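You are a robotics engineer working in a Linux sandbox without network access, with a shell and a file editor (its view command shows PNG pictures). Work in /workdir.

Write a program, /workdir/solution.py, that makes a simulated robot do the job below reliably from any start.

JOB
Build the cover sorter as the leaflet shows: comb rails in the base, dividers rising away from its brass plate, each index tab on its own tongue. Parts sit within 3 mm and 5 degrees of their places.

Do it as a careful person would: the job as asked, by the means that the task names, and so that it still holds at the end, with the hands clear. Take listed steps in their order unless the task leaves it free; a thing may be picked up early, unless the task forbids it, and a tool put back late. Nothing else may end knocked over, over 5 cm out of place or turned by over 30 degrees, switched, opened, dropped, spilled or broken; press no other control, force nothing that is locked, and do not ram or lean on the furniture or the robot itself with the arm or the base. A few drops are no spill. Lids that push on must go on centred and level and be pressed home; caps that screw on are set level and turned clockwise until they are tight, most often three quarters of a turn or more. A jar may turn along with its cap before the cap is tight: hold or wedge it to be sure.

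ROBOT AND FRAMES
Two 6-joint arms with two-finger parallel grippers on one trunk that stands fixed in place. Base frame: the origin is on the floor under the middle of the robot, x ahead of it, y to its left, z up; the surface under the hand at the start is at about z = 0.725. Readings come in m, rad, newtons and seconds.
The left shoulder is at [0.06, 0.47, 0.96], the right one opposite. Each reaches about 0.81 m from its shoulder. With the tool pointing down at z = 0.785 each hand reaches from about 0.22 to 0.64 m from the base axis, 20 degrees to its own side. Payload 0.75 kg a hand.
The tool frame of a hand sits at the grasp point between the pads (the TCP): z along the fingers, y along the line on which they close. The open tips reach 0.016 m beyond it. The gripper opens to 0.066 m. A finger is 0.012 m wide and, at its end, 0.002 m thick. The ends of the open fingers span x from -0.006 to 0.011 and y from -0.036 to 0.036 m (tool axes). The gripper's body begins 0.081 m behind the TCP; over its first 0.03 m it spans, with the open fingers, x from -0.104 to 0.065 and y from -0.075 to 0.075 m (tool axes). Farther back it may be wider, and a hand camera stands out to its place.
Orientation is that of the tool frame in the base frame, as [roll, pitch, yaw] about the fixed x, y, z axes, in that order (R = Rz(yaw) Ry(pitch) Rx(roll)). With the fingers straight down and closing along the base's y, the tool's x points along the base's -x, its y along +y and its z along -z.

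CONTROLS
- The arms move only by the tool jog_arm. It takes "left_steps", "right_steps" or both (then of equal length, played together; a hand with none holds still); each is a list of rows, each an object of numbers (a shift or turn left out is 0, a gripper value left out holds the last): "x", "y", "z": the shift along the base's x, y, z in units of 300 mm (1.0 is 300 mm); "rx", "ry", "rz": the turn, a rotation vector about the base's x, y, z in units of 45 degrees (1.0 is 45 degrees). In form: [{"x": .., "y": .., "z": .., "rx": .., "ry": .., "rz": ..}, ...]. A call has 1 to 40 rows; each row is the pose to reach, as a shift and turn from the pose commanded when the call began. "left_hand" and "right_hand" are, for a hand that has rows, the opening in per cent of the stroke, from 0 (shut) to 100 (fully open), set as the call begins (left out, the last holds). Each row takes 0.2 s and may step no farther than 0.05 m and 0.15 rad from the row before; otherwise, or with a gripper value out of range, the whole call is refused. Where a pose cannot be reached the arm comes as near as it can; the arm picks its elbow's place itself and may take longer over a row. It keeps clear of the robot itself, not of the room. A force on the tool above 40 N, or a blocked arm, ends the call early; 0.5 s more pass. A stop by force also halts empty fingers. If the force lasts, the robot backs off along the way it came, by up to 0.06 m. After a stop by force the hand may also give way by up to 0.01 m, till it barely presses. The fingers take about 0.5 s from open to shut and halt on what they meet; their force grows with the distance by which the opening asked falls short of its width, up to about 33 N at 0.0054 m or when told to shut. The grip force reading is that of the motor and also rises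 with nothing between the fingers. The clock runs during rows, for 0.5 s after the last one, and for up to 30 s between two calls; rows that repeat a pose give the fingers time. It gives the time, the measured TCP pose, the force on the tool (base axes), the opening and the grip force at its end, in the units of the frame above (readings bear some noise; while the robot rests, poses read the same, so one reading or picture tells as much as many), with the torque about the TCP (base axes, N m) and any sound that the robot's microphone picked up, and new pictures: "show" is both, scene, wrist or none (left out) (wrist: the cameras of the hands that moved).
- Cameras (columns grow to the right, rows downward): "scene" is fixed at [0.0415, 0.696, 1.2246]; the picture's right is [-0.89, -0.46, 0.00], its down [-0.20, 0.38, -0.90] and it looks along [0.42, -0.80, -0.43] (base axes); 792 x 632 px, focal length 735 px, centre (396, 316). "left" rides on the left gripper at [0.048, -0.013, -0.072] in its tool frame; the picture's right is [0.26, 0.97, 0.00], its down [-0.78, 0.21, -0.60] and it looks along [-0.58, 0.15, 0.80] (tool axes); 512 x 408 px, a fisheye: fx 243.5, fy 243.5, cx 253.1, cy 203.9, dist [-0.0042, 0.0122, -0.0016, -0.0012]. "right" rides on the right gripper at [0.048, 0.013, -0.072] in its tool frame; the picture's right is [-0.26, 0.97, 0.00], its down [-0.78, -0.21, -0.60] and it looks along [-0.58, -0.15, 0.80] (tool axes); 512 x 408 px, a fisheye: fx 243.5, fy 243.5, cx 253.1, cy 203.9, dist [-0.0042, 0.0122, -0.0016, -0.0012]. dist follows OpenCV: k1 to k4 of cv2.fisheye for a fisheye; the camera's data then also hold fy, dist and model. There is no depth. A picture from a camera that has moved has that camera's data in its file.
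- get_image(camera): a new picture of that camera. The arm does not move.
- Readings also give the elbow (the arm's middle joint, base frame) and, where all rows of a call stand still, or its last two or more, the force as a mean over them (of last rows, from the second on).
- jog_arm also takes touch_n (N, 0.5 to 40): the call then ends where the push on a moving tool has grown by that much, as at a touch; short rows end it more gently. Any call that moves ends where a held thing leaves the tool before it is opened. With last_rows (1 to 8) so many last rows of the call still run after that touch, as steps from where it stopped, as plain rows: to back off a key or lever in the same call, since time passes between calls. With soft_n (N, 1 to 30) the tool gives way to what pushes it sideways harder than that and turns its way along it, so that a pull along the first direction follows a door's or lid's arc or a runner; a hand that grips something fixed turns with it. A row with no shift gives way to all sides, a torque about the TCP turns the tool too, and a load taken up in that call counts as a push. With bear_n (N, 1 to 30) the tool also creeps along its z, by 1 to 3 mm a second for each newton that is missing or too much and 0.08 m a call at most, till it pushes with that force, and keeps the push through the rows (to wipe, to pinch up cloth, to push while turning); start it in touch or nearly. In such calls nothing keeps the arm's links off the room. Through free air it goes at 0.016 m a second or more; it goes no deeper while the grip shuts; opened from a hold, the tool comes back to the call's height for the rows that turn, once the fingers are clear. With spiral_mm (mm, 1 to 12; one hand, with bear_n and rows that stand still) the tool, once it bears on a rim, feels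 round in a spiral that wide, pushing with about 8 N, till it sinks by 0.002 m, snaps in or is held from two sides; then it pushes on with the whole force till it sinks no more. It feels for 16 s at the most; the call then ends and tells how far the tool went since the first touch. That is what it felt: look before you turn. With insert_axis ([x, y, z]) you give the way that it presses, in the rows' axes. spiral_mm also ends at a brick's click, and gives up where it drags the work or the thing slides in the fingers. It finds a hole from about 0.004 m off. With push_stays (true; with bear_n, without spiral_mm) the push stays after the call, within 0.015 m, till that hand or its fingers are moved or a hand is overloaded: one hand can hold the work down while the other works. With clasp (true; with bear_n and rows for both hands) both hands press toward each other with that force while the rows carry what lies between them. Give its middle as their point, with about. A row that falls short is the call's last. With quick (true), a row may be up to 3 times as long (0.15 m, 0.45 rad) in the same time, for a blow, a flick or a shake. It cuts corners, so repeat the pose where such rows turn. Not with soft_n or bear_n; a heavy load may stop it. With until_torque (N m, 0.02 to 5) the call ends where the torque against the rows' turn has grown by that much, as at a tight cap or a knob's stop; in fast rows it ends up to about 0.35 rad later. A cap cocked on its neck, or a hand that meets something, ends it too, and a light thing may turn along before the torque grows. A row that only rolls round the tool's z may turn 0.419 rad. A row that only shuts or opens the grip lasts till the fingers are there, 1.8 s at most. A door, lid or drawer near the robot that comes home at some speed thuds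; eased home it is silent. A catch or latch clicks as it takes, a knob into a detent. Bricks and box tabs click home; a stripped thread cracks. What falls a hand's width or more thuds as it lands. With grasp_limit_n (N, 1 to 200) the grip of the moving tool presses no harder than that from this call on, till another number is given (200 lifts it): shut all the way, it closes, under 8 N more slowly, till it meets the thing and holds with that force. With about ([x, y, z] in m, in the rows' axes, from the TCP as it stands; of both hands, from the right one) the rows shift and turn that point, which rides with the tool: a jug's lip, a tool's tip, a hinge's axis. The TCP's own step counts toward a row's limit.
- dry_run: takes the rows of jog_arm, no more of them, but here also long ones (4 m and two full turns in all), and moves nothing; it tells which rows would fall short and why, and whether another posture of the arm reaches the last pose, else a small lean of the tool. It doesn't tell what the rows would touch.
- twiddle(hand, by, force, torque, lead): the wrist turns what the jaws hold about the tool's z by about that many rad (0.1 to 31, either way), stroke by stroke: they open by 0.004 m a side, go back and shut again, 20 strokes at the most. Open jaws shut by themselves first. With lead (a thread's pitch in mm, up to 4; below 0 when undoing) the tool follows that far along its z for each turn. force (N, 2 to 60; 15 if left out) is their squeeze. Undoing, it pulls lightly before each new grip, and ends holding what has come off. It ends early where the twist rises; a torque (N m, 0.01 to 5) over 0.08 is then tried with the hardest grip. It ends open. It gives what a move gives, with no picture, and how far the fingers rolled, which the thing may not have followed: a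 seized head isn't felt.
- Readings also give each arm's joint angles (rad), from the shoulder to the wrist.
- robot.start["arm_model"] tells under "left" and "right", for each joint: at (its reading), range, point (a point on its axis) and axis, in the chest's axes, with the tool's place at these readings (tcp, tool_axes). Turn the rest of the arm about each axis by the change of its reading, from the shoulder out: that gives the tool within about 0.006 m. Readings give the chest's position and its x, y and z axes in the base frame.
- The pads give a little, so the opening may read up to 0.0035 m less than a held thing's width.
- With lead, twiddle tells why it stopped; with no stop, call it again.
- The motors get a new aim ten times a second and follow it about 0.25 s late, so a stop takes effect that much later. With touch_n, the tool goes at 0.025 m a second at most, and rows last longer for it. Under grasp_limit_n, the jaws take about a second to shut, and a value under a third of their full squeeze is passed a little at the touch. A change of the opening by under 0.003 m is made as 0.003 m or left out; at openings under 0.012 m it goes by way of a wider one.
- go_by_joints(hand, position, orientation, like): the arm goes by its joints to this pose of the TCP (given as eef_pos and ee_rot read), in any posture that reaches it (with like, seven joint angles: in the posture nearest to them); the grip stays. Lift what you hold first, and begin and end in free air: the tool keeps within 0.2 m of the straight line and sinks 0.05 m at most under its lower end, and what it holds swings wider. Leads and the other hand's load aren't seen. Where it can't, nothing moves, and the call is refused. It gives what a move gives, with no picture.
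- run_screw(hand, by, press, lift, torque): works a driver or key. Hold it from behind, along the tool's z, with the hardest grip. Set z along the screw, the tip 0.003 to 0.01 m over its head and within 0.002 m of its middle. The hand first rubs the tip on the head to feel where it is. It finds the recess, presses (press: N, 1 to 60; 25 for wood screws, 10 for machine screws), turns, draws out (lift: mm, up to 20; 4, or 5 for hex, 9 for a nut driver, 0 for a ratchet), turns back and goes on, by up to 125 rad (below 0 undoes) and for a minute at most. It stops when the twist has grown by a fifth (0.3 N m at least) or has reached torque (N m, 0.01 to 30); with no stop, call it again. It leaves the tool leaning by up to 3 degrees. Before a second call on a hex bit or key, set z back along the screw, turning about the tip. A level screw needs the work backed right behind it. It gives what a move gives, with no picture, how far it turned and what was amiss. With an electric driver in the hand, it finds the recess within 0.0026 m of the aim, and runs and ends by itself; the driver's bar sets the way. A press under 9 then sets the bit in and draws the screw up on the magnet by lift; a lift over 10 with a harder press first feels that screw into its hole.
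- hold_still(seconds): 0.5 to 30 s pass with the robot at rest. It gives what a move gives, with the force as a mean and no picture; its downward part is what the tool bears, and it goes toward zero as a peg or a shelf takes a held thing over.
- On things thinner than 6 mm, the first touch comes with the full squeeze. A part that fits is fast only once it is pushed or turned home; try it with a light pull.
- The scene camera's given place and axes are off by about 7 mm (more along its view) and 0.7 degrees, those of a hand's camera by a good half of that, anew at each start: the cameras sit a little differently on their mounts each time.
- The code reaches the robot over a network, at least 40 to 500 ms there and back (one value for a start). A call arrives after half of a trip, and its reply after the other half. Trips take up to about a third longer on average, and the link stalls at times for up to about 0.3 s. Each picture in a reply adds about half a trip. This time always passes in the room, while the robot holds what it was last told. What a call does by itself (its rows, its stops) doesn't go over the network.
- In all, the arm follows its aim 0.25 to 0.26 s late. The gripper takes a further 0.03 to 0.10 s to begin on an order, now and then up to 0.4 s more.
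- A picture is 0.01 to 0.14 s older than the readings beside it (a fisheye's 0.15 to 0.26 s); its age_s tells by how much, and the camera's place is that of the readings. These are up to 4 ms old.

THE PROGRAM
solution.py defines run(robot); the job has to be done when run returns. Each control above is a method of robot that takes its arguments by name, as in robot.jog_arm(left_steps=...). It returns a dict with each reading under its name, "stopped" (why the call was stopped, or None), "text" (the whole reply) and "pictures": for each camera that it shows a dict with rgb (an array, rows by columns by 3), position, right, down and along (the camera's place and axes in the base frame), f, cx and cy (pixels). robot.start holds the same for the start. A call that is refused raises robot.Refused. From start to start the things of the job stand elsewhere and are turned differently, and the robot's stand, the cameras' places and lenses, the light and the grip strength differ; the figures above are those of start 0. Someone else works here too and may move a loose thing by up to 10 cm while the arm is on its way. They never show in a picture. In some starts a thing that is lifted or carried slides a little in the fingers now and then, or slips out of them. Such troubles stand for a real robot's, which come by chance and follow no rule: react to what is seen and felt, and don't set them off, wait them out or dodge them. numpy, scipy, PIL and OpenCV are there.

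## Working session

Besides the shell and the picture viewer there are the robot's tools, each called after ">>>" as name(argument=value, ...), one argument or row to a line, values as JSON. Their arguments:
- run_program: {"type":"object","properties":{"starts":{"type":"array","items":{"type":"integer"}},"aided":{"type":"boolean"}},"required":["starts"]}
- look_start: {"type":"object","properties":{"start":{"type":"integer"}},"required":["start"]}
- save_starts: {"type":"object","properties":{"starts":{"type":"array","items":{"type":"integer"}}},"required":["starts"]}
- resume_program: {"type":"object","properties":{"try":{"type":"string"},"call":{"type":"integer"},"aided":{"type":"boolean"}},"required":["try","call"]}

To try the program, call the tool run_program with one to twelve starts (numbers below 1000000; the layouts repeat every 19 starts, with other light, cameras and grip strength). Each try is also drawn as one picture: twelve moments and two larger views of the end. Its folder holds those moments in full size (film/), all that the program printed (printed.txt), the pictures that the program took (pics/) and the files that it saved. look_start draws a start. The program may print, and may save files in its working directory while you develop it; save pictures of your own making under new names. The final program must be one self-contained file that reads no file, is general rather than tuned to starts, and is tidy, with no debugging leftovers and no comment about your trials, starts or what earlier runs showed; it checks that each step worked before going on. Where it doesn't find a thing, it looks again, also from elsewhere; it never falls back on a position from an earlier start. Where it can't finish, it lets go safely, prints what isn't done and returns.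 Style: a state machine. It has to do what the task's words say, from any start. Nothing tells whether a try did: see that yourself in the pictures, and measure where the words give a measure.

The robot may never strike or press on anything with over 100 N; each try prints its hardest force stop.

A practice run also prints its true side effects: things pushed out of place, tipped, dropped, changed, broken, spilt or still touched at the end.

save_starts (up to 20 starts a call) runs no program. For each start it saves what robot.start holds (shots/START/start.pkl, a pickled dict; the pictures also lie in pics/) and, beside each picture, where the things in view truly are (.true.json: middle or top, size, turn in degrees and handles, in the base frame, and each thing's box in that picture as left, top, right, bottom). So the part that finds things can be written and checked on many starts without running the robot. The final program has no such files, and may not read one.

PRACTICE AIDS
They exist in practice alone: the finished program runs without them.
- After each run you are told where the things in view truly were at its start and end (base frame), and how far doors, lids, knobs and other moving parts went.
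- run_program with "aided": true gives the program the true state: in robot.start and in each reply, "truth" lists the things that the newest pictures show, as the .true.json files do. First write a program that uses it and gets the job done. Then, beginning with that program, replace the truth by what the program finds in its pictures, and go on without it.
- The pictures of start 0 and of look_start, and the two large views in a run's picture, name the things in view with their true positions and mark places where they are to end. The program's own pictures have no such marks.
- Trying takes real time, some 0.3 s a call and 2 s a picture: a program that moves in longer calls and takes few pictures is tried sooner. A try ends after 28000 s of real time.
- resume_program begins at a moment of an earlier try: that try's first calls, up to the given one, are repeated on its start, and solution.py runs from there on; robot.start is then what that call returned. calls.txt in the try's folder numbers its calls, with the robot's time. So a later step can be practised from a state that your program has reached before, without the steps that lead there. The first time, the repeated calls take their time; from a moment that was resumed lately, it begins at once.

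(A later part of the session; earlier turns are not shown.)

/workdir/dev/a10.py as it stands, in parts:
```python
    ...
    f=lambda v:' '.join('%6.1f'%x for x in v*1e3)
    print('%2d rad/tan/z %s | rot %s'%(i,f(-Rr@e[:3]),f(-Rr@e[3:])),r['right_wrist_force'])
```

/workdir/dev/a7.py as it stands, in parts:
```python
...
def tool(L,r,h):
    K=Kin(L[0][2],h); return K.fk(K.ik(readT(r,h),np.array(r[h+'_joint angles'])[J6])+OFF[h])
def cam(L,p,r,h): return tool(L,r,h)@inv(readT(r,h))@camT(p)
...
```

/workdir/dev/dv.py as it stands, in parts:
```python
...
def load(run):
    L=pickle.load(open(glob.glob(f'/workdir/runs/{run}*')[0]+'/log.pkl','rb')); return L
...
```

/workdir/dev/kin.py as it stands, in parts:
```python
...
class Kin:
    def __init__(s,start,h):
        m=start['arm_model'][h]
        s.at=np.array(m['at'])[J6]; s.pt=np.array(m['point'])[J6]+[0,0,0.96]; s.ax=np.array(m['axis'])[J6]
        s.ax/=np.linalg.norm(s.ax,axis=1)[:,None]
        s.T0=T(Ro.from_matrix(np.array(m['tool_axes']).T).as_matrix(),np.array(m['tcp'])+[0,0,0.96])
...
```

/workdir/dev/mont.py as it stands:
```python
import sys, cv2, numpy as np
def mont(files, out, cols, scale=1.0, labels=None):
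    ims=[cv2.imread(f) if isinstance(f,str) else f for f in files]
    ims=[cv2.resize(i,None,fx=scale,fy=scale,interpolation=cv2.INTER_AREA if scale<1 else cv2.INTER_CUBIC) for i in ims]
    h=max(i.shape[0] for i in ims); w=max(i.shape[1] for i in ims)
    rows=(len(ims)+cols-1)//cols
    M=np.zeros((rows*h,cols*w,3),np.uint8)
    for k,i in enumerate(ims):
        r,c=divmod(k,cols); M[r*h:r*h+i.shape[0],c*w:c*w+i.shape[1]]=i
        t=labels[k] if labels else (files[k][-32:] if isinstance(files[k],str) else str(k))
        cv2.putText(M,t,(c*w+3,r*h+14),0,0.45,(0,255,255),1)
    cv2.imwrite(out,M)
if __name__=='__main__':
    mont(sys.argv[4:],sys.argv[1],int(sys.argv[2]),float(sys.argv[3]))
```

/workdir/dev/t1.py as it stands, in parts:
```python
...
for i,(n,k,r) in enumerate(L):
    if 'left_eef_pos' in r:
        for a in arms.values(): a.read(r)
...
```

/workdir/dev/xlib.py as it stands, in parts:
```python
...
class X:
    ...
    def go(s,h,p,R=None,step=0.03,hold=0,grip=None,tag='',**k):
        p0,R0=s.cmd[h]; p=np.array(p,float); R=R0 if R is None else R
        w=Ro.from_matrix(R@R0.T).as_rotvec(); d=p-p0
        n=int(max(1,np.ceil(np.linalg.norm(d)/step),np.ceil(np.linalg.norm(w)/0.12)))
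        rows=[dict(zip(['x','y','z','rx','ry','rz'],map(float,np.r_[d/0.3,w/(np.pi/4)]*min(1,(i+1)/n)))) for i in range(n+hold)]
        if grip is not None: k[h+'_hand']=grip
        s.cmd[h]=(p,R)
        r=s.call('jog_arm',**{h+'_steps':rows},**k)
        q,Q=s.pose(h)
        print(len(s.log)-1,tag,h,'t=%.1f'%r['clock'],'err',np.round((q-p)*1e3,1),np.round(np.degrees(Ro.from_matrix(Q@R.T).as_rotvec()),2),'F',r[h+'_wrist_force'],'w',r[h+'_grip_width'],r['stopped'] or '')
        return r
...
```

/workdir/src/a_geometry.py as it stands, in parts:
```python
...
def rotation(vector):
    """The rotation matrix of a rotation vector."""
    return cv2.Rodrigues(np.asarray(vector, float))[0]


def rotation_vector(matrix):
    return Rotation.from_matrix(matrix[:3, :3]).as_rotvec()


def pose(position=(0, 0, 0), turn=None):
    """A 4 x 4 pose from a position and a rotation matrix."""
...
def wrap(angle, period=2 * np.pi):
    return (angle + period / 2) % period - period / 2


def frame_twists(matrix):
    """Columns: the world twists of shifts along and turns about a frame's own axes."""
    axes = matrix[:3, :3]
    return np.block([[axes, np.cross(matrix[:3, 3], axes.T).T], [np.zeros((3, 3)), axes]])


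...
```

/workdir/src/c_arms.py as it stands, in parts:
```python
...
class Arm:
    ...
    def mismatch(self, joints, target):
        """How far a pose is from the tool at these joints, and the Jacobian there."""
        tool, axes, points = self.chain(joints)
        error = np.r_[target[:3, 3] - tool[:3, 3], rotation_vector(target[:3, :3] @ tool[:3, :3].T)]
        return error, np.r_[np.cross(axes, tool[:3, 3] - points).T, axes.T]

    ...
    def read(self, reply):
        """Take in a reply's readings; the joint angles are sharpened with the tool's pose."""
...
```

```bash
cd /workdir; cat > dev/a11.py <<'E'
exec(open('/workdir/dev/dv.py').read())
import sys
L=load('007_start'+sys.argv[1]); a=Arm('right',L[0][2])
def ik(a,G,q):
    for _ in range(20):
        e,J=a.mismatch(q,G); q=q+np.linalg.solve(J,e)
    return q
f=lambda v:' '.join('%5.1f'%x for x in v*1e3); R0=None
for i,(n,k,r) in enumerate(L[1:],1):
    if n!='jog_arm' or 'right_steps' not in k or i<5: continue
    a.read(r); p,R=k['cmd']['right']; qc=ik(a,pose(p,R),a.joints)
    if R0 is None: R0,p0,M0,qc0,q0=R,p,a.read_tool,qc,a.joints; print(qc)
    if i<30 or 54<i<68 or 77<i<106: print('%3d cmd %s %s| got %s %s| lag %s'%(i,f(p-p0),f(rotation_vector(R@R0.T)),f(a.read_tool[:3,3]-M0[:3,3]),f(rotation_vector(a.read_tool[:3,:3]@M0[:3,:3].T)),f(a.joints-qc)))
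E
python dev/a11.py 0
```

```text
[0.822  0.6373 1.3619 0.3929 0.8521 2.1746]
  5 cmd   0.0   0.0   0.0   0.0   0.0   0.0| got   0.0   0.0   0.0   0.0   0.0   0.0| lag  -2.0   3.0   2.9  -5.7   0.2   1.6
  6 cmd   0.0   0.0   0.0   2.0  -0.0   0.0| got  -0.2  -0.1  -0.4   0.0   0.0   0.0| lag  -1.3   3.4   2.5  -8.3   1.6   4.1
  7 cmd   0.0   0.0   0.0   4.0  -0.0  -0.0| got  -1.0   0.3  -0.8   1.0   3.6  -0.3| lag  -0.4   4.7   1.4  -7.1   4.0   5.8
  8 cmd   0.0   0.0   0.0   6.0  -0.0   0.0| got  -1.1   0.2  -1.2   1.0   3.6  -0.3| lag  -0.1   5.8   0.0  -8.7   5.8   7.9
  9 cmd   0.0   0.0   0.0   8.0   0.0   0.0| got  -1.2   0.2  -1.3   1.0   3.6  -0.3| lag   0.5   6.5  -1.3 -11.3   7.5  10.4
 10 cmd   0.0   0.0   0.0  10.0  -0.0   0.0| got  -1.3   0.1  -1.7   1.0   4.5   0.1| lag   1.0   7.5  -2.8 -14.0   9.6  12.9
 11 cmd   0.0   0.0   0.0  12.0  -0.0   0.0| got  -2.2   1.4  -3.0  12.0   6.3   2.9| lag   1.4   8.6   2.7  -0.9  -0.1   0.1
 12 cmd   0.0   0.0   0.0  14.0   0.0   0.0| got  -2.3   1.2  -3.4  10.0   6.3   0.9| lag   1.7   9.6   1.5  -4.0   1.8   3.4
 13 cmd   0.0   0.0   0.0  16.0   0.0  -0.0| got  -2.5   1.0  -3.7  10.0   6.3   0.9| lag   2.2   9.8   1.3  -6.7   3.3   5.9
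 14 cmd   0.0   0.0   0.0  18.0  -0.0   0.0| got  -2.6   0.9  -4.0  10.0   6.3   0.9| lag   2.8  10.7  -0.2  -9.6   5.1   8.6
 15 cmd   0.0   0.0   0.0  20.0   0.0   0.0| got  -2.8   0.9  -4.1  10.0   8.1   1.8| lag   3.4  12.0  -2.2 -12.0   7.6  11.1
 16 cmd   0.0   0.0   0.0  22.0   0.0   0.0| got  -2.8   0.8  -4.3  10.0   8.1   0.8| lag   3.9  12.2  -2.2 -14.6   7.6  14.0
 17 cmd   0.0   0.0   0.0  24.0   0.0  -0.0| got  -3.1   1.6  -4.5  19.0  10.8   5.1| lag   2.6  13.4  -2.0  -2.4   7.0   2.1
 18 cmd   0.0   0.0   0.0  22.0   0.0   0.0| got  -3.1   1.3  -4.9  19.0  10.8   3.1| lag   1.7  13.2   0.2   0.6   4.7  -0.1
 19 cmd   0.0   0.0   0.0  20.0   0.0   0.0| got  -3.2   1.1  -5.1  19.0  12.6   3.9| lag   0.9  12.5   3.1   4.0   2.0  -3.2
 20 cmd   0.0   0.0   0.0  18.0  -0.0   0.0| got  -2.7   0.1  -6.0  14.0   8.2   7.8| lag   0.3  12.5   5.2  -0.5   0.1  -6.2
 21 cmd   0.0   0.0   0.0  16.0   0.0  -0.0| got  -2.7   0.1  -6.1  14.0   8.2   7.8| lag  -0.2  12.0   6.9   2.4  -1.9  -8.9
 22 cmd   0.0   0.0   0.0  14.0   0.0   0.0| got  -2.8   0.1  -6.3  14.0   8.2   7.8| lag  -0.5  11.7   8.7   5.2  -4.0 -11.6
 23 cmd   0.0   0.0   0.0  12.0  -0.0   0.0| got  -2.7  -1.8  -7.1   2.1  12.7  -1.2| lag  -1.3  11.1  10.1  -4.0   0.9   3.2
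 24 cmd   0.0   0.0   0.0  10.0  -0.0   0.0| got  -2.7  -1.6  -6.9   2.1  12.7  -1.2| lag  -1.3  11.2  10.5  -1.3  -0.9   0.8
 25 cmd   0.0   0.0   0.0   8.0   0.0   0.0| got  -2.6  -1.4  -6.8   2.1  10.9  -2.0| lag  -1.8  10.6  11.5   1.1  -2.2  -1.6
 26 cmd   0.0   0.0   0.0   6.0  -0.0   0.0| got  -2.6  -1.2  -6.5   2.0  10.9  -0.0| lag  -2.0  10.3  11.8   3.6  -3.4  -4.6
 27 cmd   0.0   0.0   0.0   4.0  -0.0  -0.0| got  -2.5  -1.1  -6.4   2.0  10.9  -0.0| lag  -2.5   9.6  13.3   6.4  -5.4  -7.2
 28 cmd   0.0   0.0   0.0   2.0  -0.0   0.0| got  -2.0  -1.7  -6.7  -4.0   8.2  -0.3| lag  -2.2   9.5  13.1  -1.2  -5.3  -2.7
 29 cmd   0.0   0.0   0.0   0.0   0.0   0.0| got  -2.1  -1.3  -6.6  -4.0   6.4  -1.1| lag  -2.0   9.3  13.5   1.1  -7.5  -4.8
 55 cmd   0.0   0.0   0.0   0.0  -0.0   4.0| got  -2.4  -1.4  -8.8  -9.0  17.3   6.8| lag  -2.6  17.9   4.3   1.6   4.8  -2.6
 56 cmd   0.0   0.0   0.0  -0.0  -0.0   6.0| got  -2.2  -1.3  -8.8  -9.0  16.4   6.4| lag  -2.3  17.6   5.2   0.8   2.1  -0.2
 57 cmd   0.0   0.0   0.0   0.0   0.0   8.0| got  -2.3  -1.3  -8.9  -9.0  16.4   6.4| lag  -1.9  17.3   6.0   0.3   1.0   2.2
 58 cmd   0.0   0.0   0.0   0.0  -0.0  10.0| got  -2.1  -1.1  -9.0  -7.0  14.6   4.6| lag  -1.6  17.1   6.9  -0.1  -2.5   4.8
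 59 cmd   0.0   0.0   0.0  -0.0   0.0  12.0| got  -2.4  -1.2  -9.2  -9.0  12.7  12.8| lag  -1.3  16.9   8.0  -0.7  -2.8  -1.6
 60 cmd   0.0   0.0   0.0   0.0   0.0  14.0| got  -2.5  -1.3  -9.1  -9.0  12.7  12.8| lag  -1.1  16.3   8.4  -1.3  -2.5   0.8
 61 cmd   0.0   0.0   0.0   0.0   0.0  16.0| got  -2.5  -1.2  -9.1  -9.0  12.7  12.8| lag  -0.8  16.0   9.0  -1.9  -3.7   3.1
 62 cmd   0.0   0.0   0.0   0.0  -0.0  18.0| got  -2.5  -1.2  -9.1  -9.0  12.7  12.8| lag  -0.6  15.6   9.7  -2.4  -4.7   5.5
 63 cmd   0.0   0.0   0.0   0.0  -0.0  20.0| got  -3.4  -1.5  -8.7 -12.1  15.5  19.0| lag  -0.3  15.2   8.1  -3.1   2.7   3.9
 64 cmd   0.0   0.0   0.0   0.0  -0.0  22.0| got  -3.3  -1.3  -8.5 -11.1  15.5  19.0| lag  -0.0  15.2   7.4  -3.4   2.0   6.3
 65 cmd   0.0   0.0   0.0   0.0  -0.0  24.0| got  -3.1  -1.1  -8.4 -11.1  15.5  19.0| lag   0.2  14.9   7.7  -4.0   0.8   8.6
 66 cmd   0.0   0.0   0.0   0.0  -0.0  22.0| got  -3.0  -1.0  -8.2 -11.1  15.5  19.0| lag  -0.1  16.0   5.7  -3.4   2.2   6.3
 67 cmd   0.0   0.0   0.0   0.0  -0.0  20.0| got  -3.0  -0.8  -8.1 -11.1  16.4  21.4| lag  -0.1  16.4   4.5  -2.8   4.4   3.4
 78 cmd   0.4   0.0   0.0   0.0   0.0   0.0| got  -2.4  -1.2 -10.8 -10.9  14.6   2.6| lag  -1.4  20.0   7.6   1.1  -1.3  -4.9
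 79 cmd   0.8   0.0   0.0   0.0   0.0   0.0| got  -2.4  -1.2 -10.8 -10.9  14.6   2.6| lag  -0.8  19.1   9.2   1.1  -2.2  -4.7
 80 cmd   1.2   0.0   0.0   0.0   0.0   0.0| got  -2.4  -1.1 -10.7 -10.9  14.6   2.6| lag  -0.2  18.2  10.7   1.2  -3.0  -4.3
 81 cmd   1.6   0.0   0.0   0.0   0.0   0.0| got  -2.3  -1.1 -10.7  -9.0  14.6   3.6| lag   0.4  17.5  11.6   1.6  -3.9  -4.5
 82 cmd   2.0   0.0   0.0   0.0   0.0   0.0| got  -2.2  -1.0 -10.6  -9.0  14.6   3.6| lag   0.9  16.6  13.0   1.7  -4.8  -4.2
 83 cmd   2.4   0.0   0.0   0.0   0.0   0.0| got  -1.9  -0.4  -9.9  -7.0  12.8   1.8| lag   1.6  15.7  12.7   2.0  -6.1  -3.4
 84 cmd   2.8   0.0   0.0   0.0   0.0   0.0| got  -1.7  -0.3  -9.7  -7.0  12.8   1.8| lag   2.1  15.2  13.0   2.0  -6.5  -3.0
 85 cmd   3.2   0.0   0.0   0.0   0.0   0.0| got  -1.5  -0.1  -9.5  -7.0  12.8   1.8| lag   2.5  14.2  14.2   2.2  -7.3  -2.8
 86 cmd   3.6   0.0   0.0   0.0   0.0   0.0| got  -1.1   0.0  -9.2  -7.0  11.0   2.9| lag   2.9  14.2  13.8   1.6  -8.0  -3.0
 87 cmd   4.0   0.0   0.0   0.0   0.0   0.0| got  -0.5   0.1  -8.4  -5.0  10.9   3.0| lag   2.7  12.8  13.4   1.9  -6.8  -2.8
 88 cmd   4.4   0.0   0.0   0.0   0.0   0.0| got  -0.2   0.2  -8.2  -5.0  10.9   3.0| lag   3.1  12.4  13.6   1.9  -7.2  -2.5
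 89 cmd   4.8   0.0   0.0   0.0   0.0   0.0| got   0.0   0.2  -8.1  -5.0  10.9   3.0| lag   3.5  11.4  15.0   1.9  -8.1  -2.2
 90 cmd   5.2   0.0   0.0   0.0   0.0   0.0| got   0.3   0.2  -7.8  -5.0  10.9   3.0| lag   3.4  10.8  15.3   2.0  -8.2  -2.1
 91 cmd   5.6   0.0   0.0   0.0   0.0   0.0| got   1.1   0.3  -6.8  -4.0  10.0   3.5| lag   3.1   9.8  13.4   1.1  -5.9  -1.9
 92 cmd   5.2   0.0   0.0   0.0   0.0   0.0| got   1.3   0.3  -6.6  -4.0  10.0   3.5| lag   2.3  11.0  10.5   1.0  -4.4  -2.1
 93 cmd   4.8   0.0   0.0   0.0   0.0   0.0| got   1.4   0.3  -6.6  -4.0  10.0   3.5| lag   1.6  12.0   8.8   0.9  -3.5  -2.3
 94 cmd   4.4   0.0   0.0   0.0   0.0   0.0| got   1.5   0.3  -6.7  -4.0  10.0   3.5| lag   1.0  13.3   6.8   0.8  -2.7  -2.7
 95 cmd   4.0   0.0   0.0   0.0   0.0   0.0| got   1.5   0.1  -7.0  -6.0  10.0   2.5| lag   0.2  14.5   5.5   0.3  -1.7  -2.6
 96 cmd   3.6   0.0   0.0   0.0   0.0   0.0| got   1.1  -0.2  -7.9  -7.0  11.0   1.9| lag  -0.3  15.8   5.7   0.4  -1.3  -2.7
 97 cmd   3.2   0.0   0.0   0.0   0.0   0.0| got   0.9  -0.3  -8.2  -7.0  11.0   1.9| lag  -0.8  16.7   4.9   0.4  -0.7  -3.1
 98 cmd   2.8   0.0   0.0   0.0   0.0   0.0| got   0.8  -0.5  -8.4  -7.0  12.8   2.8| lag  -1.5  17.8   3.6   0.6   0.7  -3.5
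 99 cmd   2.4   0.0   0.0   0.0   0.0   0.0| got   0.5  -0.5  -8.8  -7.0  12.8   2.8| lag  -1.7  18.6   3.3   0.7   0.9  -3.9
100 cmd   2.0   0.0   0.0   0.0   0.0   0.0| got   0.1  -1.0  -9.7  -9.0  12.8   1.8| lag  -2.2  19.6   4.3   0.3   0.1  -4.0
101 cmd   1.6   0.0   0.0   0.0   0.0   0.0| got   0.0  -1.0  -9.8  -9.0  12.8   1.8| lag  -2.7  20.1   3.8   0.3   0.4  -4.3
102 cmd   1.2   0.0   0.0   0.0   0.0   0.0| got  -0.1  -1.1 -10.0  -8.9  14.6   2.6| lag  -3.2  21.2   2.9   0.6   0.5  -4.8
103 cmd   0.8   0.0   0.0   0.0   0.0   0.0| got  -0.5  -1.1  -9.9  -8.9  14.6   2.6| lag  -3.4  21.8   1.6   0.7   1.6  -4.9
104 cmd   0.4   0.0   0.0   0.0   0.0   0.0| got  -1.5  -0.9 -10.7 -10.9  14.6   2.6| lag  -2.2  22.6   2.8   0.4   0.3  -4.8
105 cmd   0.0   0.0   0.0   0.0   0.0   0.0| got  -1.7  -1.0 -10.9 -10.9  14.6   2.6| lag  -2.6  23.1   2.8   0.4   0.1  -5.2
```

```bash
cd /workdir; cat > dev/a12.py <<'E'
exec(open('/workdir/dev/dv.py').read())
import matplotlib
E
cat > dev/plot.py <<'E'
import numpy as np, cv2
def plot(series,size=(500,260),title='',x=None):
    im=np.full((size[1],size[0],3),255,np.uint8); A=np.concatenate([np.asarray(s,float) for s in series]); lo,hi=np.nanmin(A),np.nanmax(A); hi+=1e-9
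    cols=[(0,0,220),(220,0,0),(0,150,0),(200,0,200),(0,160,200),(80,80,80)]
    st=10**np.floor(np.log10(hi-lo)); st=st/2 if (hi-lo)/st<3 else st
    Y=lambda v:size[1]-8-(v-lo)/(hi-lo)*(size[1]-26)
    for g in np.arange(np.ceil(lo/st)*st,hi,st):
        cv2.line(im,(30,int(Y(g))),(size[0],int(Y(g))),(220,220,220),1); cv2.putText(im,'%g'%round(g,6),(0,int(Y(g))+4),0,.35,(0,0,0),1)
    for s,c in zip(series,cols):
        xs=np.arange(len(s)) if x is None else np.asarray(x,float); xs=35+(xs-xs.min())/(np.ptp(xs)+1e-9)*(size[0]-40)
        P=np.c_[xs,Y(np.asarray(s,float))]
        if x is None: cv2.polylines(im,[np.rint(P*8).astype(np.int32)],False,c,1,cv2.LINE_AA,3)
        for p in P: cv2.circle(im,tuple(np.rint(p).astype(int)),2 if x is not None else 1,c,-1)
    cv2.putText(im,title,(60,12),0,.45,(0,0,0),1); return im
E
cat > dev/a12.py <<'E'
exec(open('/workdir/dev/dv.py').read())
from plot import plot
def ik(a,G,q):
    for _ in range(20):
        e,J=a.mismatch(q,G); q=q+np.linalg.solve(J,e)
    return q
ims=[[] for _ in range(6)]
for s in '05':
    L=load('007_start'+s); a=Arm('right',L[0][2]); C=[];Q=[]
    for i,(n,k,r) in enumerate(L[1:],1):
        if n!='jog_arm' or 'right_steps' not in k or i<5: continue
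        a.read(r); p,R=k['cmd']['right']; C.append(ik(a,pose(p,R),a.joints)); Q.append(a.joints)
    C=np.array(C);Q=np.array(Q)
    for j in range(6): ims[j].append(plot([(C-C[0])[:,j]*1e3,(Q-C[0])[:,j]*1e3],(900,220),f'start {s} joint {j}'))
cv2.imwrite('dev/m1.png',np.vstack([np.hstack(r) for r in ims]))
E
python dev/a12.py
```

```text
(no output)
```

View /workdir/dev/m1.png

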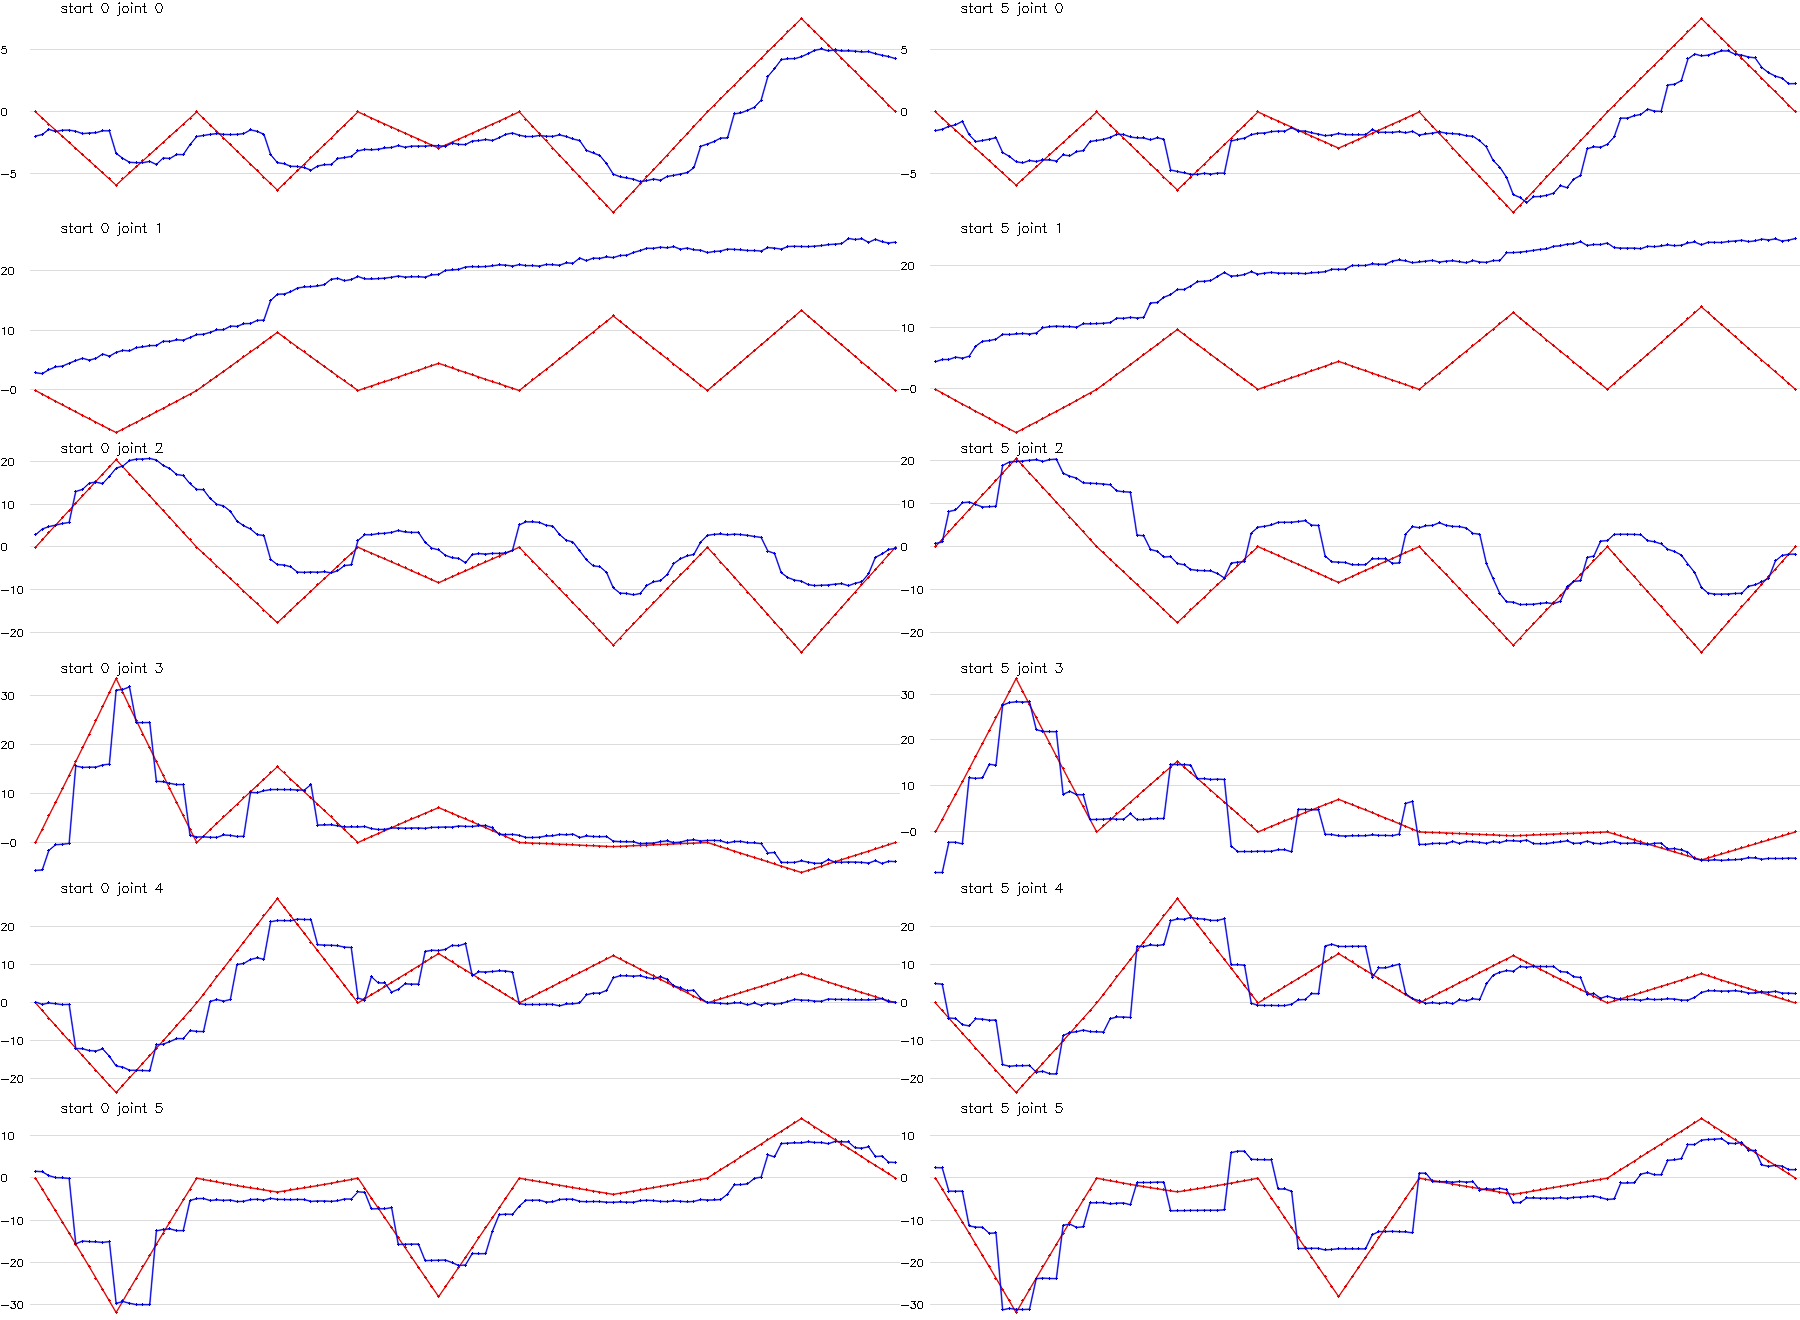

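```bash
cd /workdir
cat > src/c_arms.py <<'E'


# --------------------------------------------------------------------------------------
# Arms. Joint vectors are (waist, shoulder, elbow, forearm roll, wrist pitch, wrist roll);
# the kinematics take one vector or a whole array of them.
# --------------------------------------------------------------------------------------
JOINTS = [0, 1, 3, 4, 5, 6]
JOINT_AXES = (2, 1, 1, 0, 1, 0)
JOINT_ZEROS = np.array([0, 0, -np.pi / 2, 0, 0, 0])
LINKS = np.array([(0, 0, 0), (0.05955, 0, 0.3), (0.3, 0, 0), (0, 0, 0), (0, 0, 0), (0.2, 0, 0)])
UPPER_ARM, FOREARM, HAND_LENGTH = np.linalg.norm(LINKS[[1, 2, 5]], axis=1)
TOOL_IN_WRIST = np.array([[0, 0, 1], [0, 1, 0], [-1, 0, 0]], float)


def axis_rotation(axis, angles):
    """Rotation matrices about x, y or z (0, 1, 2)."""
    a, b = (axis + 1) % 3, (axis + 2) % 3
    matrix = np.zeros(np.shape(angles) + (3, 3))
    matrix[..., axis, axis] = 1
    matrix[..., a, a] = matrix[..., b, b] = np.cos(angles)
    matrix[..., b, a] = np.sin(angles)
    matrix[..., a, b] = -matrix[..., b, a]
    return matrix


class Arm:
    """One arm's kinematics and its latest readings."""

    def __init__(self, name, start):
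        self.name = name
        model = start["arm_model"][name]
        self.limits = np.array(model["range"])[JOINTS]
        self.shoulder = np.add(start["chest position"], model["point"][1])
        self.side = np.sign(self.shoulder[1])
        self.read(start)

    def chain(self, joints):
        """The tool's pose, and each joint's axis and a point on it."""
        shape = np.shape(joints)[:-1]
        tool, axes, points = np.zeros(shape + (4, 4)), np.empty(shape + (6, 3)), np.empty(shape + (6, 3))
        frame, place = np.eye(3), self.shoulder
        for k, axis in enumerate(JOINT_AXES):
            frame = frame @ axis_rotation(axis, joints[..., k] + JOINT_ZEROS[k])
            axes[..., k, :], points[..., k, :] = frame[..., axis], place
            place = place + frame @ LINKS[k]
        tool[..., :3, :3], tool[..., :3, 3], tool[..., 3, 3] = frame @ TOOL_IN_WRIST, place, 1
        return tool, axes, points

    def forward(self, joints):
        return self.chain(joints)[0]

    def wrist(self, tool):
        """From the shoulder to the wrist."""
        return tool[..., :3, 3] - HAND_LENGTH * tool[..., :3, 2] - self.shoulder

    def solve(self, tool):
        """The joints for a tool pose, with the elbow up; out of reach, the arm points at it."""
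        wrist = self.wrist(tool)
        span = np.linalg.norm(wrist, axis=-1)
        joints = np.empty(np.shape(span) + (6,))
        joints[..., 0] = np.arctan2(wrist[..., 1], wrist[..., 0])
        dip = -np.arcsin(wrist[..., 2] / span)
        upper, fore = (np.arccos(np.clip((a * a + span * span - b * b) / (2 * a * span), -1, 1))
                       for a, b in ((UPPER_ARM, FOREARM), (FOREARM, UPPER_ARM)))
        joints[..., 1] = dip - upper + np.arctan2(LINKS[1, 2], LINKS[1, 0])
        joints[..., 2] = dip + fore - joints[..., 1] - JOINT_ZEROS[2]
        forearm = axis_rotation(2, joints[..., 0]) @ axis_rotation(1, dip + fore)
        rest = np.swapaxes(forearm, -1, -2) @ tool[..., :3, :3] @ TOOL_IN_WRIST.T
        joints[..., 3] = np.arctan2(rest[..., 1, 0], -rest[..., 2, 0])
        joints[..., 4] = np.arccos(np.clip(rest[..., 0, 0], -1, 1))
        joints[..., 5] = np.arctan2(rest[..., 0, 1], rest[..., 0, 2])
        return joints

    def mismatch(self, joints, target):
        """How far a pose is from the tool at these joints, and the Jacobian there."""
        tool, axes, points = self.chain(joints)
        error = np.r_[target[:3, 3] - tool[:3, 3], rotation_vector(target[:3, :3] @ tool[:3, :3].T)]
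        return error, np.r_[np.cross(axes, tool[:3, 3] - points).T, axes.T]

    def loads(self, joints):
        """Roughly, the torque that the arm's own weight puts on each joint."""
        tool, axes, points = self.chain(joints)
        hand = tool[..., :3, 3] - 0.11 * tool[..., :3, 2] - 0.01 * tool[..., :3, 0]
        loads = np.zeros(np.shape(joints))
        for last, mass, place in ((2, 0.6, points[..., 2, :]), (3, 0.5, points[..., 3, :]), (5, 0.9, hand)):
            levers = np.cross(axes, place[..., None, :] - points)[..., 2]
            loads[..., :last] -= 9.81 * mass * levers[..., :last]
        return loads

    def read(self, reply):
        """Take in a reply's readings; the joint angles are sharpened with the tool's pose."""
        joints = np.array(reply[self.name + "_joint angles"])[JOINTS]
        tool = pose(reply[self.name + "_eef_pos"], Rotation.from_euler("xyz", reply[self.name + "_ee_rot"]).as_matrix())
        error, jacobian = self.mismatch(joints, tool)
        weighted = jacobian.T * np.repeat((1 / 0.00015, 1 / 0.0007), 3) ** 2
        self.joints = joints + np.linalg.solve(weighted @ jacobian + np.eye(6) / 0.0006 ** 2, weighted @ error)
        self.opening = reply[self.name + "_grip_width"]
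        self.force = np.array(reply[self.name + "_wrist_force"])
E
cat > dev/a13.py <<'E'
exec(open('/workdir/dev/dv.py').read())
E=[]
for run in('003','005','006'):
    L=load(run); A={h:Arm(h,L[0][2]) for h in('left','right')}
    for n,k,r in L:
        if 'left_eef_pos' not in r: continue
        for h,a in A.items():
            q=np.array(r[h+'_joint angles'])[JOINTS]; M=pose(r[h+'_eef_pos'],Rotation.from_euler('xyz',r[h+'_ee_rot']).as_matrix())
            E.append(np.r_[a.mismatch(q,M)[0],wrap(a.solve(M)-q)])
E=np.array(E)*1e3; print(E.mean(0)); print(E.std(0)); print(abs(E).max(0)); print(a.shoulder,A['left'].shoulder,a.limits)
print(L[0][2]['arm_model']['left'])
for s in range(19):
    st=pickle.load(open(f'shots/{s}/start.pkl','rb')); print(s,[np.round(st[h+'_eef_pos'],2) for h in A],[np.round(st[h+'_ee_rot'],1) for h in A][0],Arm('left',st).shoulder)
E
python dev/a13.py
```

```text
[  -0.0385 -262.0549    0.302  -131.4152   -0.6014  -44.9284 -622.5506   -0.9298    0.1949   90.3153    0.1885 -227.3892]
[   0.2781  330.5893    0.3432  554.2408    1.2239  832.8418  678.3241    1.191     1.5036  677.461     1.4706 1011.5067]
[   0.9115 1004.2847    1.1395 2715.0892    3.7748 3138.0794 2186.6615    6.5736   10.8444 2558.4407    6.5336 3005.6399]
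[ 0.0601 -0.4701  0.96  ] [0.0601 0.4699 0.96  ] [[-3.0543  3.0543]
 [-1.8151  1.2217]
 [ 0.0349  3.1067]
 [-3.0543  3.0543]
 [-1.8326  2.1991]
 [-3.0543  3.0543]]
{'at': [1.0931, 0.53407, 0.0, 0.87493, -0.00105, 1.74707, 1.09153], 'range': [[-3.05433, 3.05433], [-1.81514, 1.22173], [0.0, 0.0], [0.03491, 3.10669], [-3.05433, 3.05433], [-1.8326, 2.19911], [-3.05433, 3.05433]], 'point': [[0.06, 0.47, -0.048], [0.06, 0.47, 0.0], [0.06, 0.47, 0.0], [0.1538, 0.2888, 0.2279], [0.2445, 0.1135, 0.2601], [0.2899, 0.0259, 0.2762], [0.2893, 0.0273, 0.1715]], 'axis': [[0.0, 0.0, -1.0], [0.8881, 0.4597, 0.0], [0.0, 0.0, 0.0], [0.8881, 0.4597, 0.0], [-0.4537, 0.8765, -0.161], [0.888, 0.4598, 0.001], [0.0058, -0.0134, 0.9999]], 'slides': [False, False, False, False, False, False, False], 'tcp': [0.2888, 0.0286, 0.0765], 'tool_axes': [[-1.0, 0.0005, 0.005], [0.0006, 0.9999, 0.0134], [-0.005, 0.0134, -0.9999]]}
0 [array([0.29, 0.03, 1.04]), array([ 0.41, -0.34,  0.98])] [ 3.1 -0.   3.1] [0.0601 0.4699 0.96  ]
1 [array([0.35, 0.06, 0.98]), array([ 0.38, -0.29,  1.06])] [ 3.1 -0.   3.1] [0.0598 0.47   0.9601]
2 [array([0.39, 0.16, 0.96]), array([ 0.34, -0.1 ,  0.99])] [ 3.1 -0.   3.1] [0.0601 0.4701 0.9601]
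3 [array([0.38, 0.18, 0.96]), array([ 0.39, -0.15,  0.97])] [ 3.1 -0.   3.1] [0.0599 0.4699 0.96  ]
4 [array([0.35, 0.06, 0.98]), array([ 0.36, -0.21,  0.98])] [ 3.1 -0.   3.1] [0.0599 0.4699 0.9601]
5 [array([0.34, 0.1 , 0.98]), array([ 0.36, -0.22,  1.07])] [ 3.1 -0.   3.1] [0.0599 0.4701 0.96  ]
6 [array([0.28, 0.08, 1.06]), array([ 0.32, -0.15,  1.05])] [ 3.1 -0.   3.1] [0.0601 0.47   0.96  ]
7 [array([0.32, 0.15, 1.01]), array([ 0.42, -0.25,  0.98])] [ 3.1 -0.   3.1] [0.0601 0.4702 0.9599]
8 [array([0.4 , 0.12, 0.96]), array([ 0.33, -0.13,  1.  ])] [ 3.1 -0.   3.1] [0.0601 0.4699 0.96  ]
9 [array([0.33, 0.14, 1.  ]), array([ 0.36, -0.21,  1.04])] [ 3.1 -0.   3.1] [0.0601 0.47   0.9597]
10 [array([0.35, 0.08, 0.97]), array([ 0.4 , -0.29,  1.07])] [ 3.1 -0.   3.1] [0.0601 0.47   0.9599]
11 [array([0.28, 0.07, 1.07]), array([ 0.35, -0.23,  1.03])] [ 3.1 -0.  -3.1] [0.0598 0.47   0.9601]
12 [array([0.38, 0.17, 0.96]), array([ 0.37, -0.2 ,  0.98])] [ 3.1 -0.   3.1] [0.06   0.4701 0.9601]
13 [array([0.35, 0.04, 0.98]), array([ 0.44, -0.32,  1.01])] [ 3.1 -0.  -3.1] [0.0598 0.4699 0.9602]
14 [array([0.29, 0.03, 1.05]), array([ 0.38, -0.29,  1.03])] [ 3.1 -0.   3.1] [0.06   0.4701 0.9599]
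15 [array([0.34, 0.11, 0.98]), array([ 0.44, -0.34,  1.  ])] [ 3.1 -0.  -3.1] [0.0599 0.4701 0.9599]
16 [array([0.35, 0.06, 1.03]), array([ 0.37, -0.37,  0.99])] [ 3.1 -0.   3.1] [0.06 0.47 0.96]
17 [array([0.35, 0.06, 0.97]), array([ 0.35, -0.23,  1.02])] [ 3.1 -0.  -3.1] [0.06   0.4701 0.96  ]
18 [array([0.34, 0.08, 1.  ]), array([ 0.35, -0.22,  1.02])] [ 3.1 -0.  -3.1] [0.0599 0.4701 0.96  ]
```

```bash
cd /workdir; python - <<'E'
s=open('src/c_arms.py').read()
s=s.replace("""        self.side = np.sign(self.shoulder[1])
""","""        self.side = np.sign(self.shoulder[1])
        mirror = model["axis"][0][2]
        self.signs = np.array([mirror, 1, 1, mirror, 1, mirror])
""").replace("""joints = np.array(reply[self.name + "_joint angles"])[JOINTS]
        tool""","""joints = np.array(reply[self.name + "_joint angles"])[JOINTS] * self.signs
        tool""")
s=s.replace('''class Arm:''','''def tool_pose(position, heading, lean=0.0):
    """A tool that points down with its camera side toward a heading, then leans its tips that way."""
    return pose(position, axis_rotation(2, heading) @ axis_rotation(1, -lean) @ np.diag((1.0, -1.0, -1.0)))


class Arm:''')
open('src/c_arms.py','w').write(s)
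E
sed -i "s/\[JOINTS\]; M=pose/[JOINTS]*a.signs; M=pose/" dev/a13.py; python dev/a13.py | head -3
cat > src/e_motion.py <<'E'


# --------------------------------------------------------------------------------------
# Motion. A joint rests within a band round its aim; the aim is led by that much.
# --------------------------------------------------------------------------------------
SAG_PER_LOAD = np.array([0, 0.0050, 0.0042, 0, 0, 0])
BAND_PER_LOAD = np.array([0, 0.0036, 0.0020, 0, 0, 0])
BAND_UNLOADED = np.array([0.0022, 0.001, 0.001, 0.001, 0.001, 0.001])
LONGEST_SPAN = 0.602


class Drive:
    """Moves one arm through jog_arm and keeps track of what was commanded."""

    def __init__(self, robot, arm, listener):
        self.robot, self.arm, self.listener = robot, arm, listener
        self.command = arm.forward(arm.joints)
        self.in_step = False
        self.trim = np.zeros((2, 6))

    def aim(self):
        return self.arm.solve(self.command)

    def band(self, joints):
        """The leads with which the joints slide backward and forward."""
        loads = self.arm.loads(joints)
        width = BAND_UNLOADED + BAND_PER_LOAD * np.abs(loads)
        return -SAG_PER_LOAD * loads - width + self.trim[0], -SAG_PER_LOAD * loads + width + self.trim[1]

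    def get_in_step(self):
        """Make the commanded pose a known one; only in free air."""
        target = self.arm.forward(self.arm.joints + np.mean(self.band(self.arm.joints), axis=0))
        like = np.insert(self.arm.joints * self.arm.signs, 2, 0)
        self.listener(self.robot.go_by_joints(
            hand=self.arm.name, position=target[:3, 3].tolist(), like=like.tolist(),
            orientation=Rotation.from_matrix(target[:3, :3]).as_euler("xyz").tolist()))
        self.command, self.in_step = target, True

    def send(self, aims, hold=1, opening=None, show=None):
        """Command these joint vectors one after the other. Returns the reply of the last call."""
        poses, last = [], self.command
        for target in self.arm.forward(np.array(aims)):
            wrist = self.arm.wrist(target)
            target[:3, 3] -= wrist * max(0, 1 - LONGEST_SPAN / np.linalg.norm(wrist))
            poses += between(last, target, 0.045, 0.14)
            last = target
        poses += [last] * hold
        while poses:
            count = next((k for k, target in enumerate(poses[:40]) if turn_between(self.command, target) > 2.8), 40)
            batch, poses = poses[:count], poses[count:]
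            arguments = {self.arm.name + "_steps": [self._row(target) for target in batch]}
            if opening is not None:
                arguments[self.arm.name + "_hand"] = float(np.clip(100 * opening / FULL_OPENING, 0, 100))
            if show and not poses:
                arguments["show"] = show
            reply = self.robot.jog_arm(**arguments)
            self.command = batch[-1]
            self.listener(reply)
            if reply["stopped"] or "out of reach" in reply["text"]:
                self.command, self.in_step = self.arm.forward(self.arm.joints), False
                break
        return reply

    def _row(self, target):
        shift = (target[:3, 3] - self.command[:3, 3]) / 0.3
        turn = rotation_vector(target[:3, :3] @ self.command[:3, :3].T) / (np.pi / 4)
        return dict(zip(("x", "y", "z", "rx", "ry", "rz"), np.r_[shift, turn].tolist()))

    def follow(self, path, **options):
        """Lead the joints along a path of readings, and learn from where they come to rest."""
        last, aims, run = self.arm.joints, [], np.zeros(6)
        backward, forward = self.band(last)
        share = np.clip((self.aim() - last - backward) / (forward - backward), 0, 1)
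        for joints in path:
            step, last = joints - last, joints
            run = np.where(step * run < 0, 0, run) + step
            share = np.clip(share + step / 0.003, 0, 1)
            backward, forward = self.band(joints)
            aims.append(joints + backward + share * (forward - backward))
        reply = self.send(aims, **options)
        if self.in_step:
            miss = np.clip(last - self.arm.joints, -0.006, 0.006) * (SAG_PER_LOAD > 0)
            self.trim += 0.3 * miss * np.array([run < -0.015, run > 0.015])
        return reply
E
python - <<'E'
s=open('/workdir/src/a_geometry.py').read()
s=s.replace('''def frame_twists(''','''def turn_between(a, b):
    return np.arccos(np.clip((np.trace(a[:3, :3].T @ b[:3, :3]) - 1) / 2, -1, 1))


def between(start, end, longest_shift, longest_turn):
    """Evenly spaced poses on the straight way from one pose to another, without the first."""
    shift, turn = end[:3, 3] - start[:3, 3], rotation_vector(end[:3, :3] @ start[:3, :3].T)
    count = 1 + int(max(np.linalg.norm(shift) / longest_shift, np.linalg.norm(turn) / longest_turn))
    return [pose(start[:3, 3] + shift * part, rotation(turn * part) @ start[:3, :3])
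            for part in np.arange(1, count + 1) / count]


def frame_twists(''')
open('/workdir/src/a_geometry.py','w').write(s)
s=open('/workdir/src/c_arms.py').read()
s=s.replace("TOOL_IN_WRIST = np","FULL_OPENING = 0.066\nTOOL_IN_WRIST = np")
open('/workdir/src/c_arms.py','w').write(s)
E
cat > dev/logwrap.py <<'E'


import pickle as _pickle, time as _time, traceback as _tb
class _Logged:
    def __init__(s, robot):
        s._r = robot; s.start = robot.start; s.Refused = robot.Refused; s.log = [('start', {}, robot.start)]; s.notes = {}
    def __getattr__(s, name):
        f = getattr(s._r, name)
        def call(**k):
            try: r = f(**k)
            except s.Refused as e:
                s.log.append((name, k, {'refused': str(e)})); raise
            s.log.append((name, k, r)); return r
        return call
_real_run = run
def run(robot):
    w = _Logged(robot); t0 = _time.time()
    try: _real_run(w)
    except Exception: print(_tb.format_exc()[-900:])
    finally:
        _pickle.dump(w.log, open('log.pkl', 'wb')); print('wall %.0f cpu %.0f' % (_time.time() - t0, _time.process_time()))
E
cat > dev/e5.py <<'E'


def run(robot):
    arms={h:Arm(h,robot.start) for h in('left','right')}
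    def listen(r):
        for a in arms.values(): a.read(r)
    D={h:Drive(robot,a,listen) for h,a in arms.items()}
    rec=[]
    def go(h,p,hd,lean,op=None,show='wrist'):
        a=arms[h]; q=a.solve(tool_pose(p,np.radians(hd),np.radians(lean))); q0=a.joints
        n=int(max(abs(q-q0)/[.07,.08,.12,.14,.14,.14]))+2; u=np.arange(1,n+1)/n
        r=D[h].follow(q0+(q-q0)*u[:,None],hold=2,opening=op,show=show)
        rec.append((h,q0,q,D[h].aim(),a.joints,D[h].in_step))
        if not D[h].in_step: print(h,p,r['stopped'],r['text'][:150]); D[h].get_in_step()
    for d in D.values(): d.get_in_step()
    go('right',(.36,-.40,1.02),180,-10)
    go('left',(.34,.05,1.02),180,-10)
    go('left',(.26,.10,.98),180,0)
    go('left',(.34,.16,1.0),-90,10)
    go('left',(.45,.22,1.0),-90,10,.03)
    go('left',(.44,.30,1.0),180,-20,.066)
    go('left',(.36,.30,1.0),-20,10,.01)
    go('left',(.30,.36,1.0),180,0,.066)
    go('right',(.36,-.22,1.05),180,-10)
    go('right',(.42,-.22,1.05),90,10,.03)
    go('right',(.40,-.10,1.0),90,20,.01)
    go('right',(.26,-.10,.98),180,0,.066)
    go('right',(.44,-.30,1.05),20,10)
    import pickle; pickle.dump(rec,open('rec.pkl','wb'))
E
cat > build.sh <<'E'
#!/bin/bash
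# usage: build.sh [experiment files...]  (with logging wrapper) | build.sh final
cd /workdir
if [ "$1" = final ]; then cat src/*.py > solution.py; else cat src/*.py "$@" dev/logwrap.py > solution.py; fi
python -c "compile(open('solution.py').read(),'solution.py','exec')"
E
chmod +x build.sh; ./build.sh dev/e5.py; python - <<'E'
exec(open('/workdir/dev/dv.py').read())
st=pickle.load(open('shots/0/start.pkl','rb')); A={h:Arm(h,st) for h in('left','right')}
import re
for l in open('dev/e5.py'):
    m=re.match(r"\s+go\((.*)\)",l)
    if m:
        h,p,hd,le=eval(m.group(1))[:4]; M=tool_pose(p,np.radians(hd),np.radians(le)); q=A[h].solve(M); print(h,p,q,np.linalg.norm(A[h].wrist(M)).round(3),A[h].loads(q).round(2),abs(A[h].forward(q)-M).max()<1e-9)
E
```

```text
[-0.0385  0.1107  0.302   0.0754 -0.5902 -0.1502  0.0685 -0.9298  0.1949 -0.0459  0.1885  0.3518]
[0.2781 0.2665 0.3432 1.0061 1.1524 1.3682 0.9072 1.191  1.5036 1.1882 1.4706 1.663 ]
[ 0.9115  0.7385  1.1395  2.9502  3.361   3.2376  5.095   6.5736 10.8444  4.8741  6.5336  7.0878]
right (0.36, -0.4, 1.02) [ 0.2584 -0.2674  1.9993 -0.0469  1.2412  0.2699] 0.376 [0.   3.86 4.28 0.06 0.22 0.  ] True
left (0.34, 0.05, 1.02) [-1.0423  0.4602  1.0619  0.1506  1.5313 -1.0416] 0.55 [ 0.    7.89  4.23 -0.19  0.11  0.  ] True
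left (0.26, 0.1, 0.98) [-1.0753  0.2295  1.5379  0.      1.3742 -1.0753] 0.475 [ 0.    6.56  4.08 -0.08  0.04  0.  ] True
left (0.34, 0.16, 1.0) [-0.7769  0.1276  1.6209 -0.1299  1.2725 -2.317 ] 0.458 [0.   6.   4.09 0.04 0.03 0.  ] True
left (0.45, 0.22, 1.0) [-0.5043  0.3053  1.3699 -0.1554  1.3836 -2.0524] 0.504 [0.   7.01 4.12 0.04 0.02 0.  ] True
left (0.44, 0.3, 1.0) [-0.4993  0.0129  1.7978  0.1922  1.0299 -0.5735] 0.422 [ 0.    5.56  4.31 -0.16  0.3   0.  ] True
left (0.36, 0.3, 1.0) [-0.534  -0.1358  1.9365  0.0347  1.1696  2.9459] 0.391 [ 0.    4.42  4.06 -0.01  0.05  0.  ] True
left (0.3, 0.36, 1.0) [-0.4296 -0.2913  2.0787  0.      1.3542 -0.4296] 0.357 [ 0.    3.53  4.1  -0.04  0.08  0.  ] True
right (0.36, -0.22, 1.05) [ 0.7562  0.0173  1.5933 -0.1211  1.4045  0.7687] 0.464 [0.   5.55 4.28 0.15 0.16 0.  ] True
right (0.42, -0.22, 1.05) [0.5393 0.2053 1.3474 0.1499 1.4993 2.106 ] 0.508 [ 0.    6.49  4.15 -0.04  0.03  0.  ] True
right (0.4, -0.1, 1.0) [0.7259 0.3412 1.346  0.2749 1.2296 2.2336] 0.508 [ 0.    7.29  4.22 -0.14  0.12  0.  ] True
right (0.26, -0.1, 0.98) [1.0756 0.2301 1.537  0.     1.3745 1.0756] 0.475 [0.   6.56 4.08 0.08 0.04 0.  ] True
right (0.44, -0.3, 1.05) [ 0.4275  0.0745  1.5222 -0.0139  1.3709 -3.0616] 0.477 [0.   5.77 4.17 0.   0.05 0.  ] True
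```

```bash
cd /workdir; sed -i 's/SAG_PER_LOAD = .*/SAG_PER_LOAD = np.array([0, 0.0037, 0.0020, 0, 0, 0])/; s/BAND_PER_LOAD = np.*/BAND_PER_LOAD = np.array([0, 0.0027, 0.0010, 0, 0, 0])/' src/e_motion.py; sed -i 's/(.44,-.30,1.05),20,10/(.44,-.30,1.05),45,10/' dev/e5.py; ./build.sh dev/e5.py
```

```text
(no output)
```

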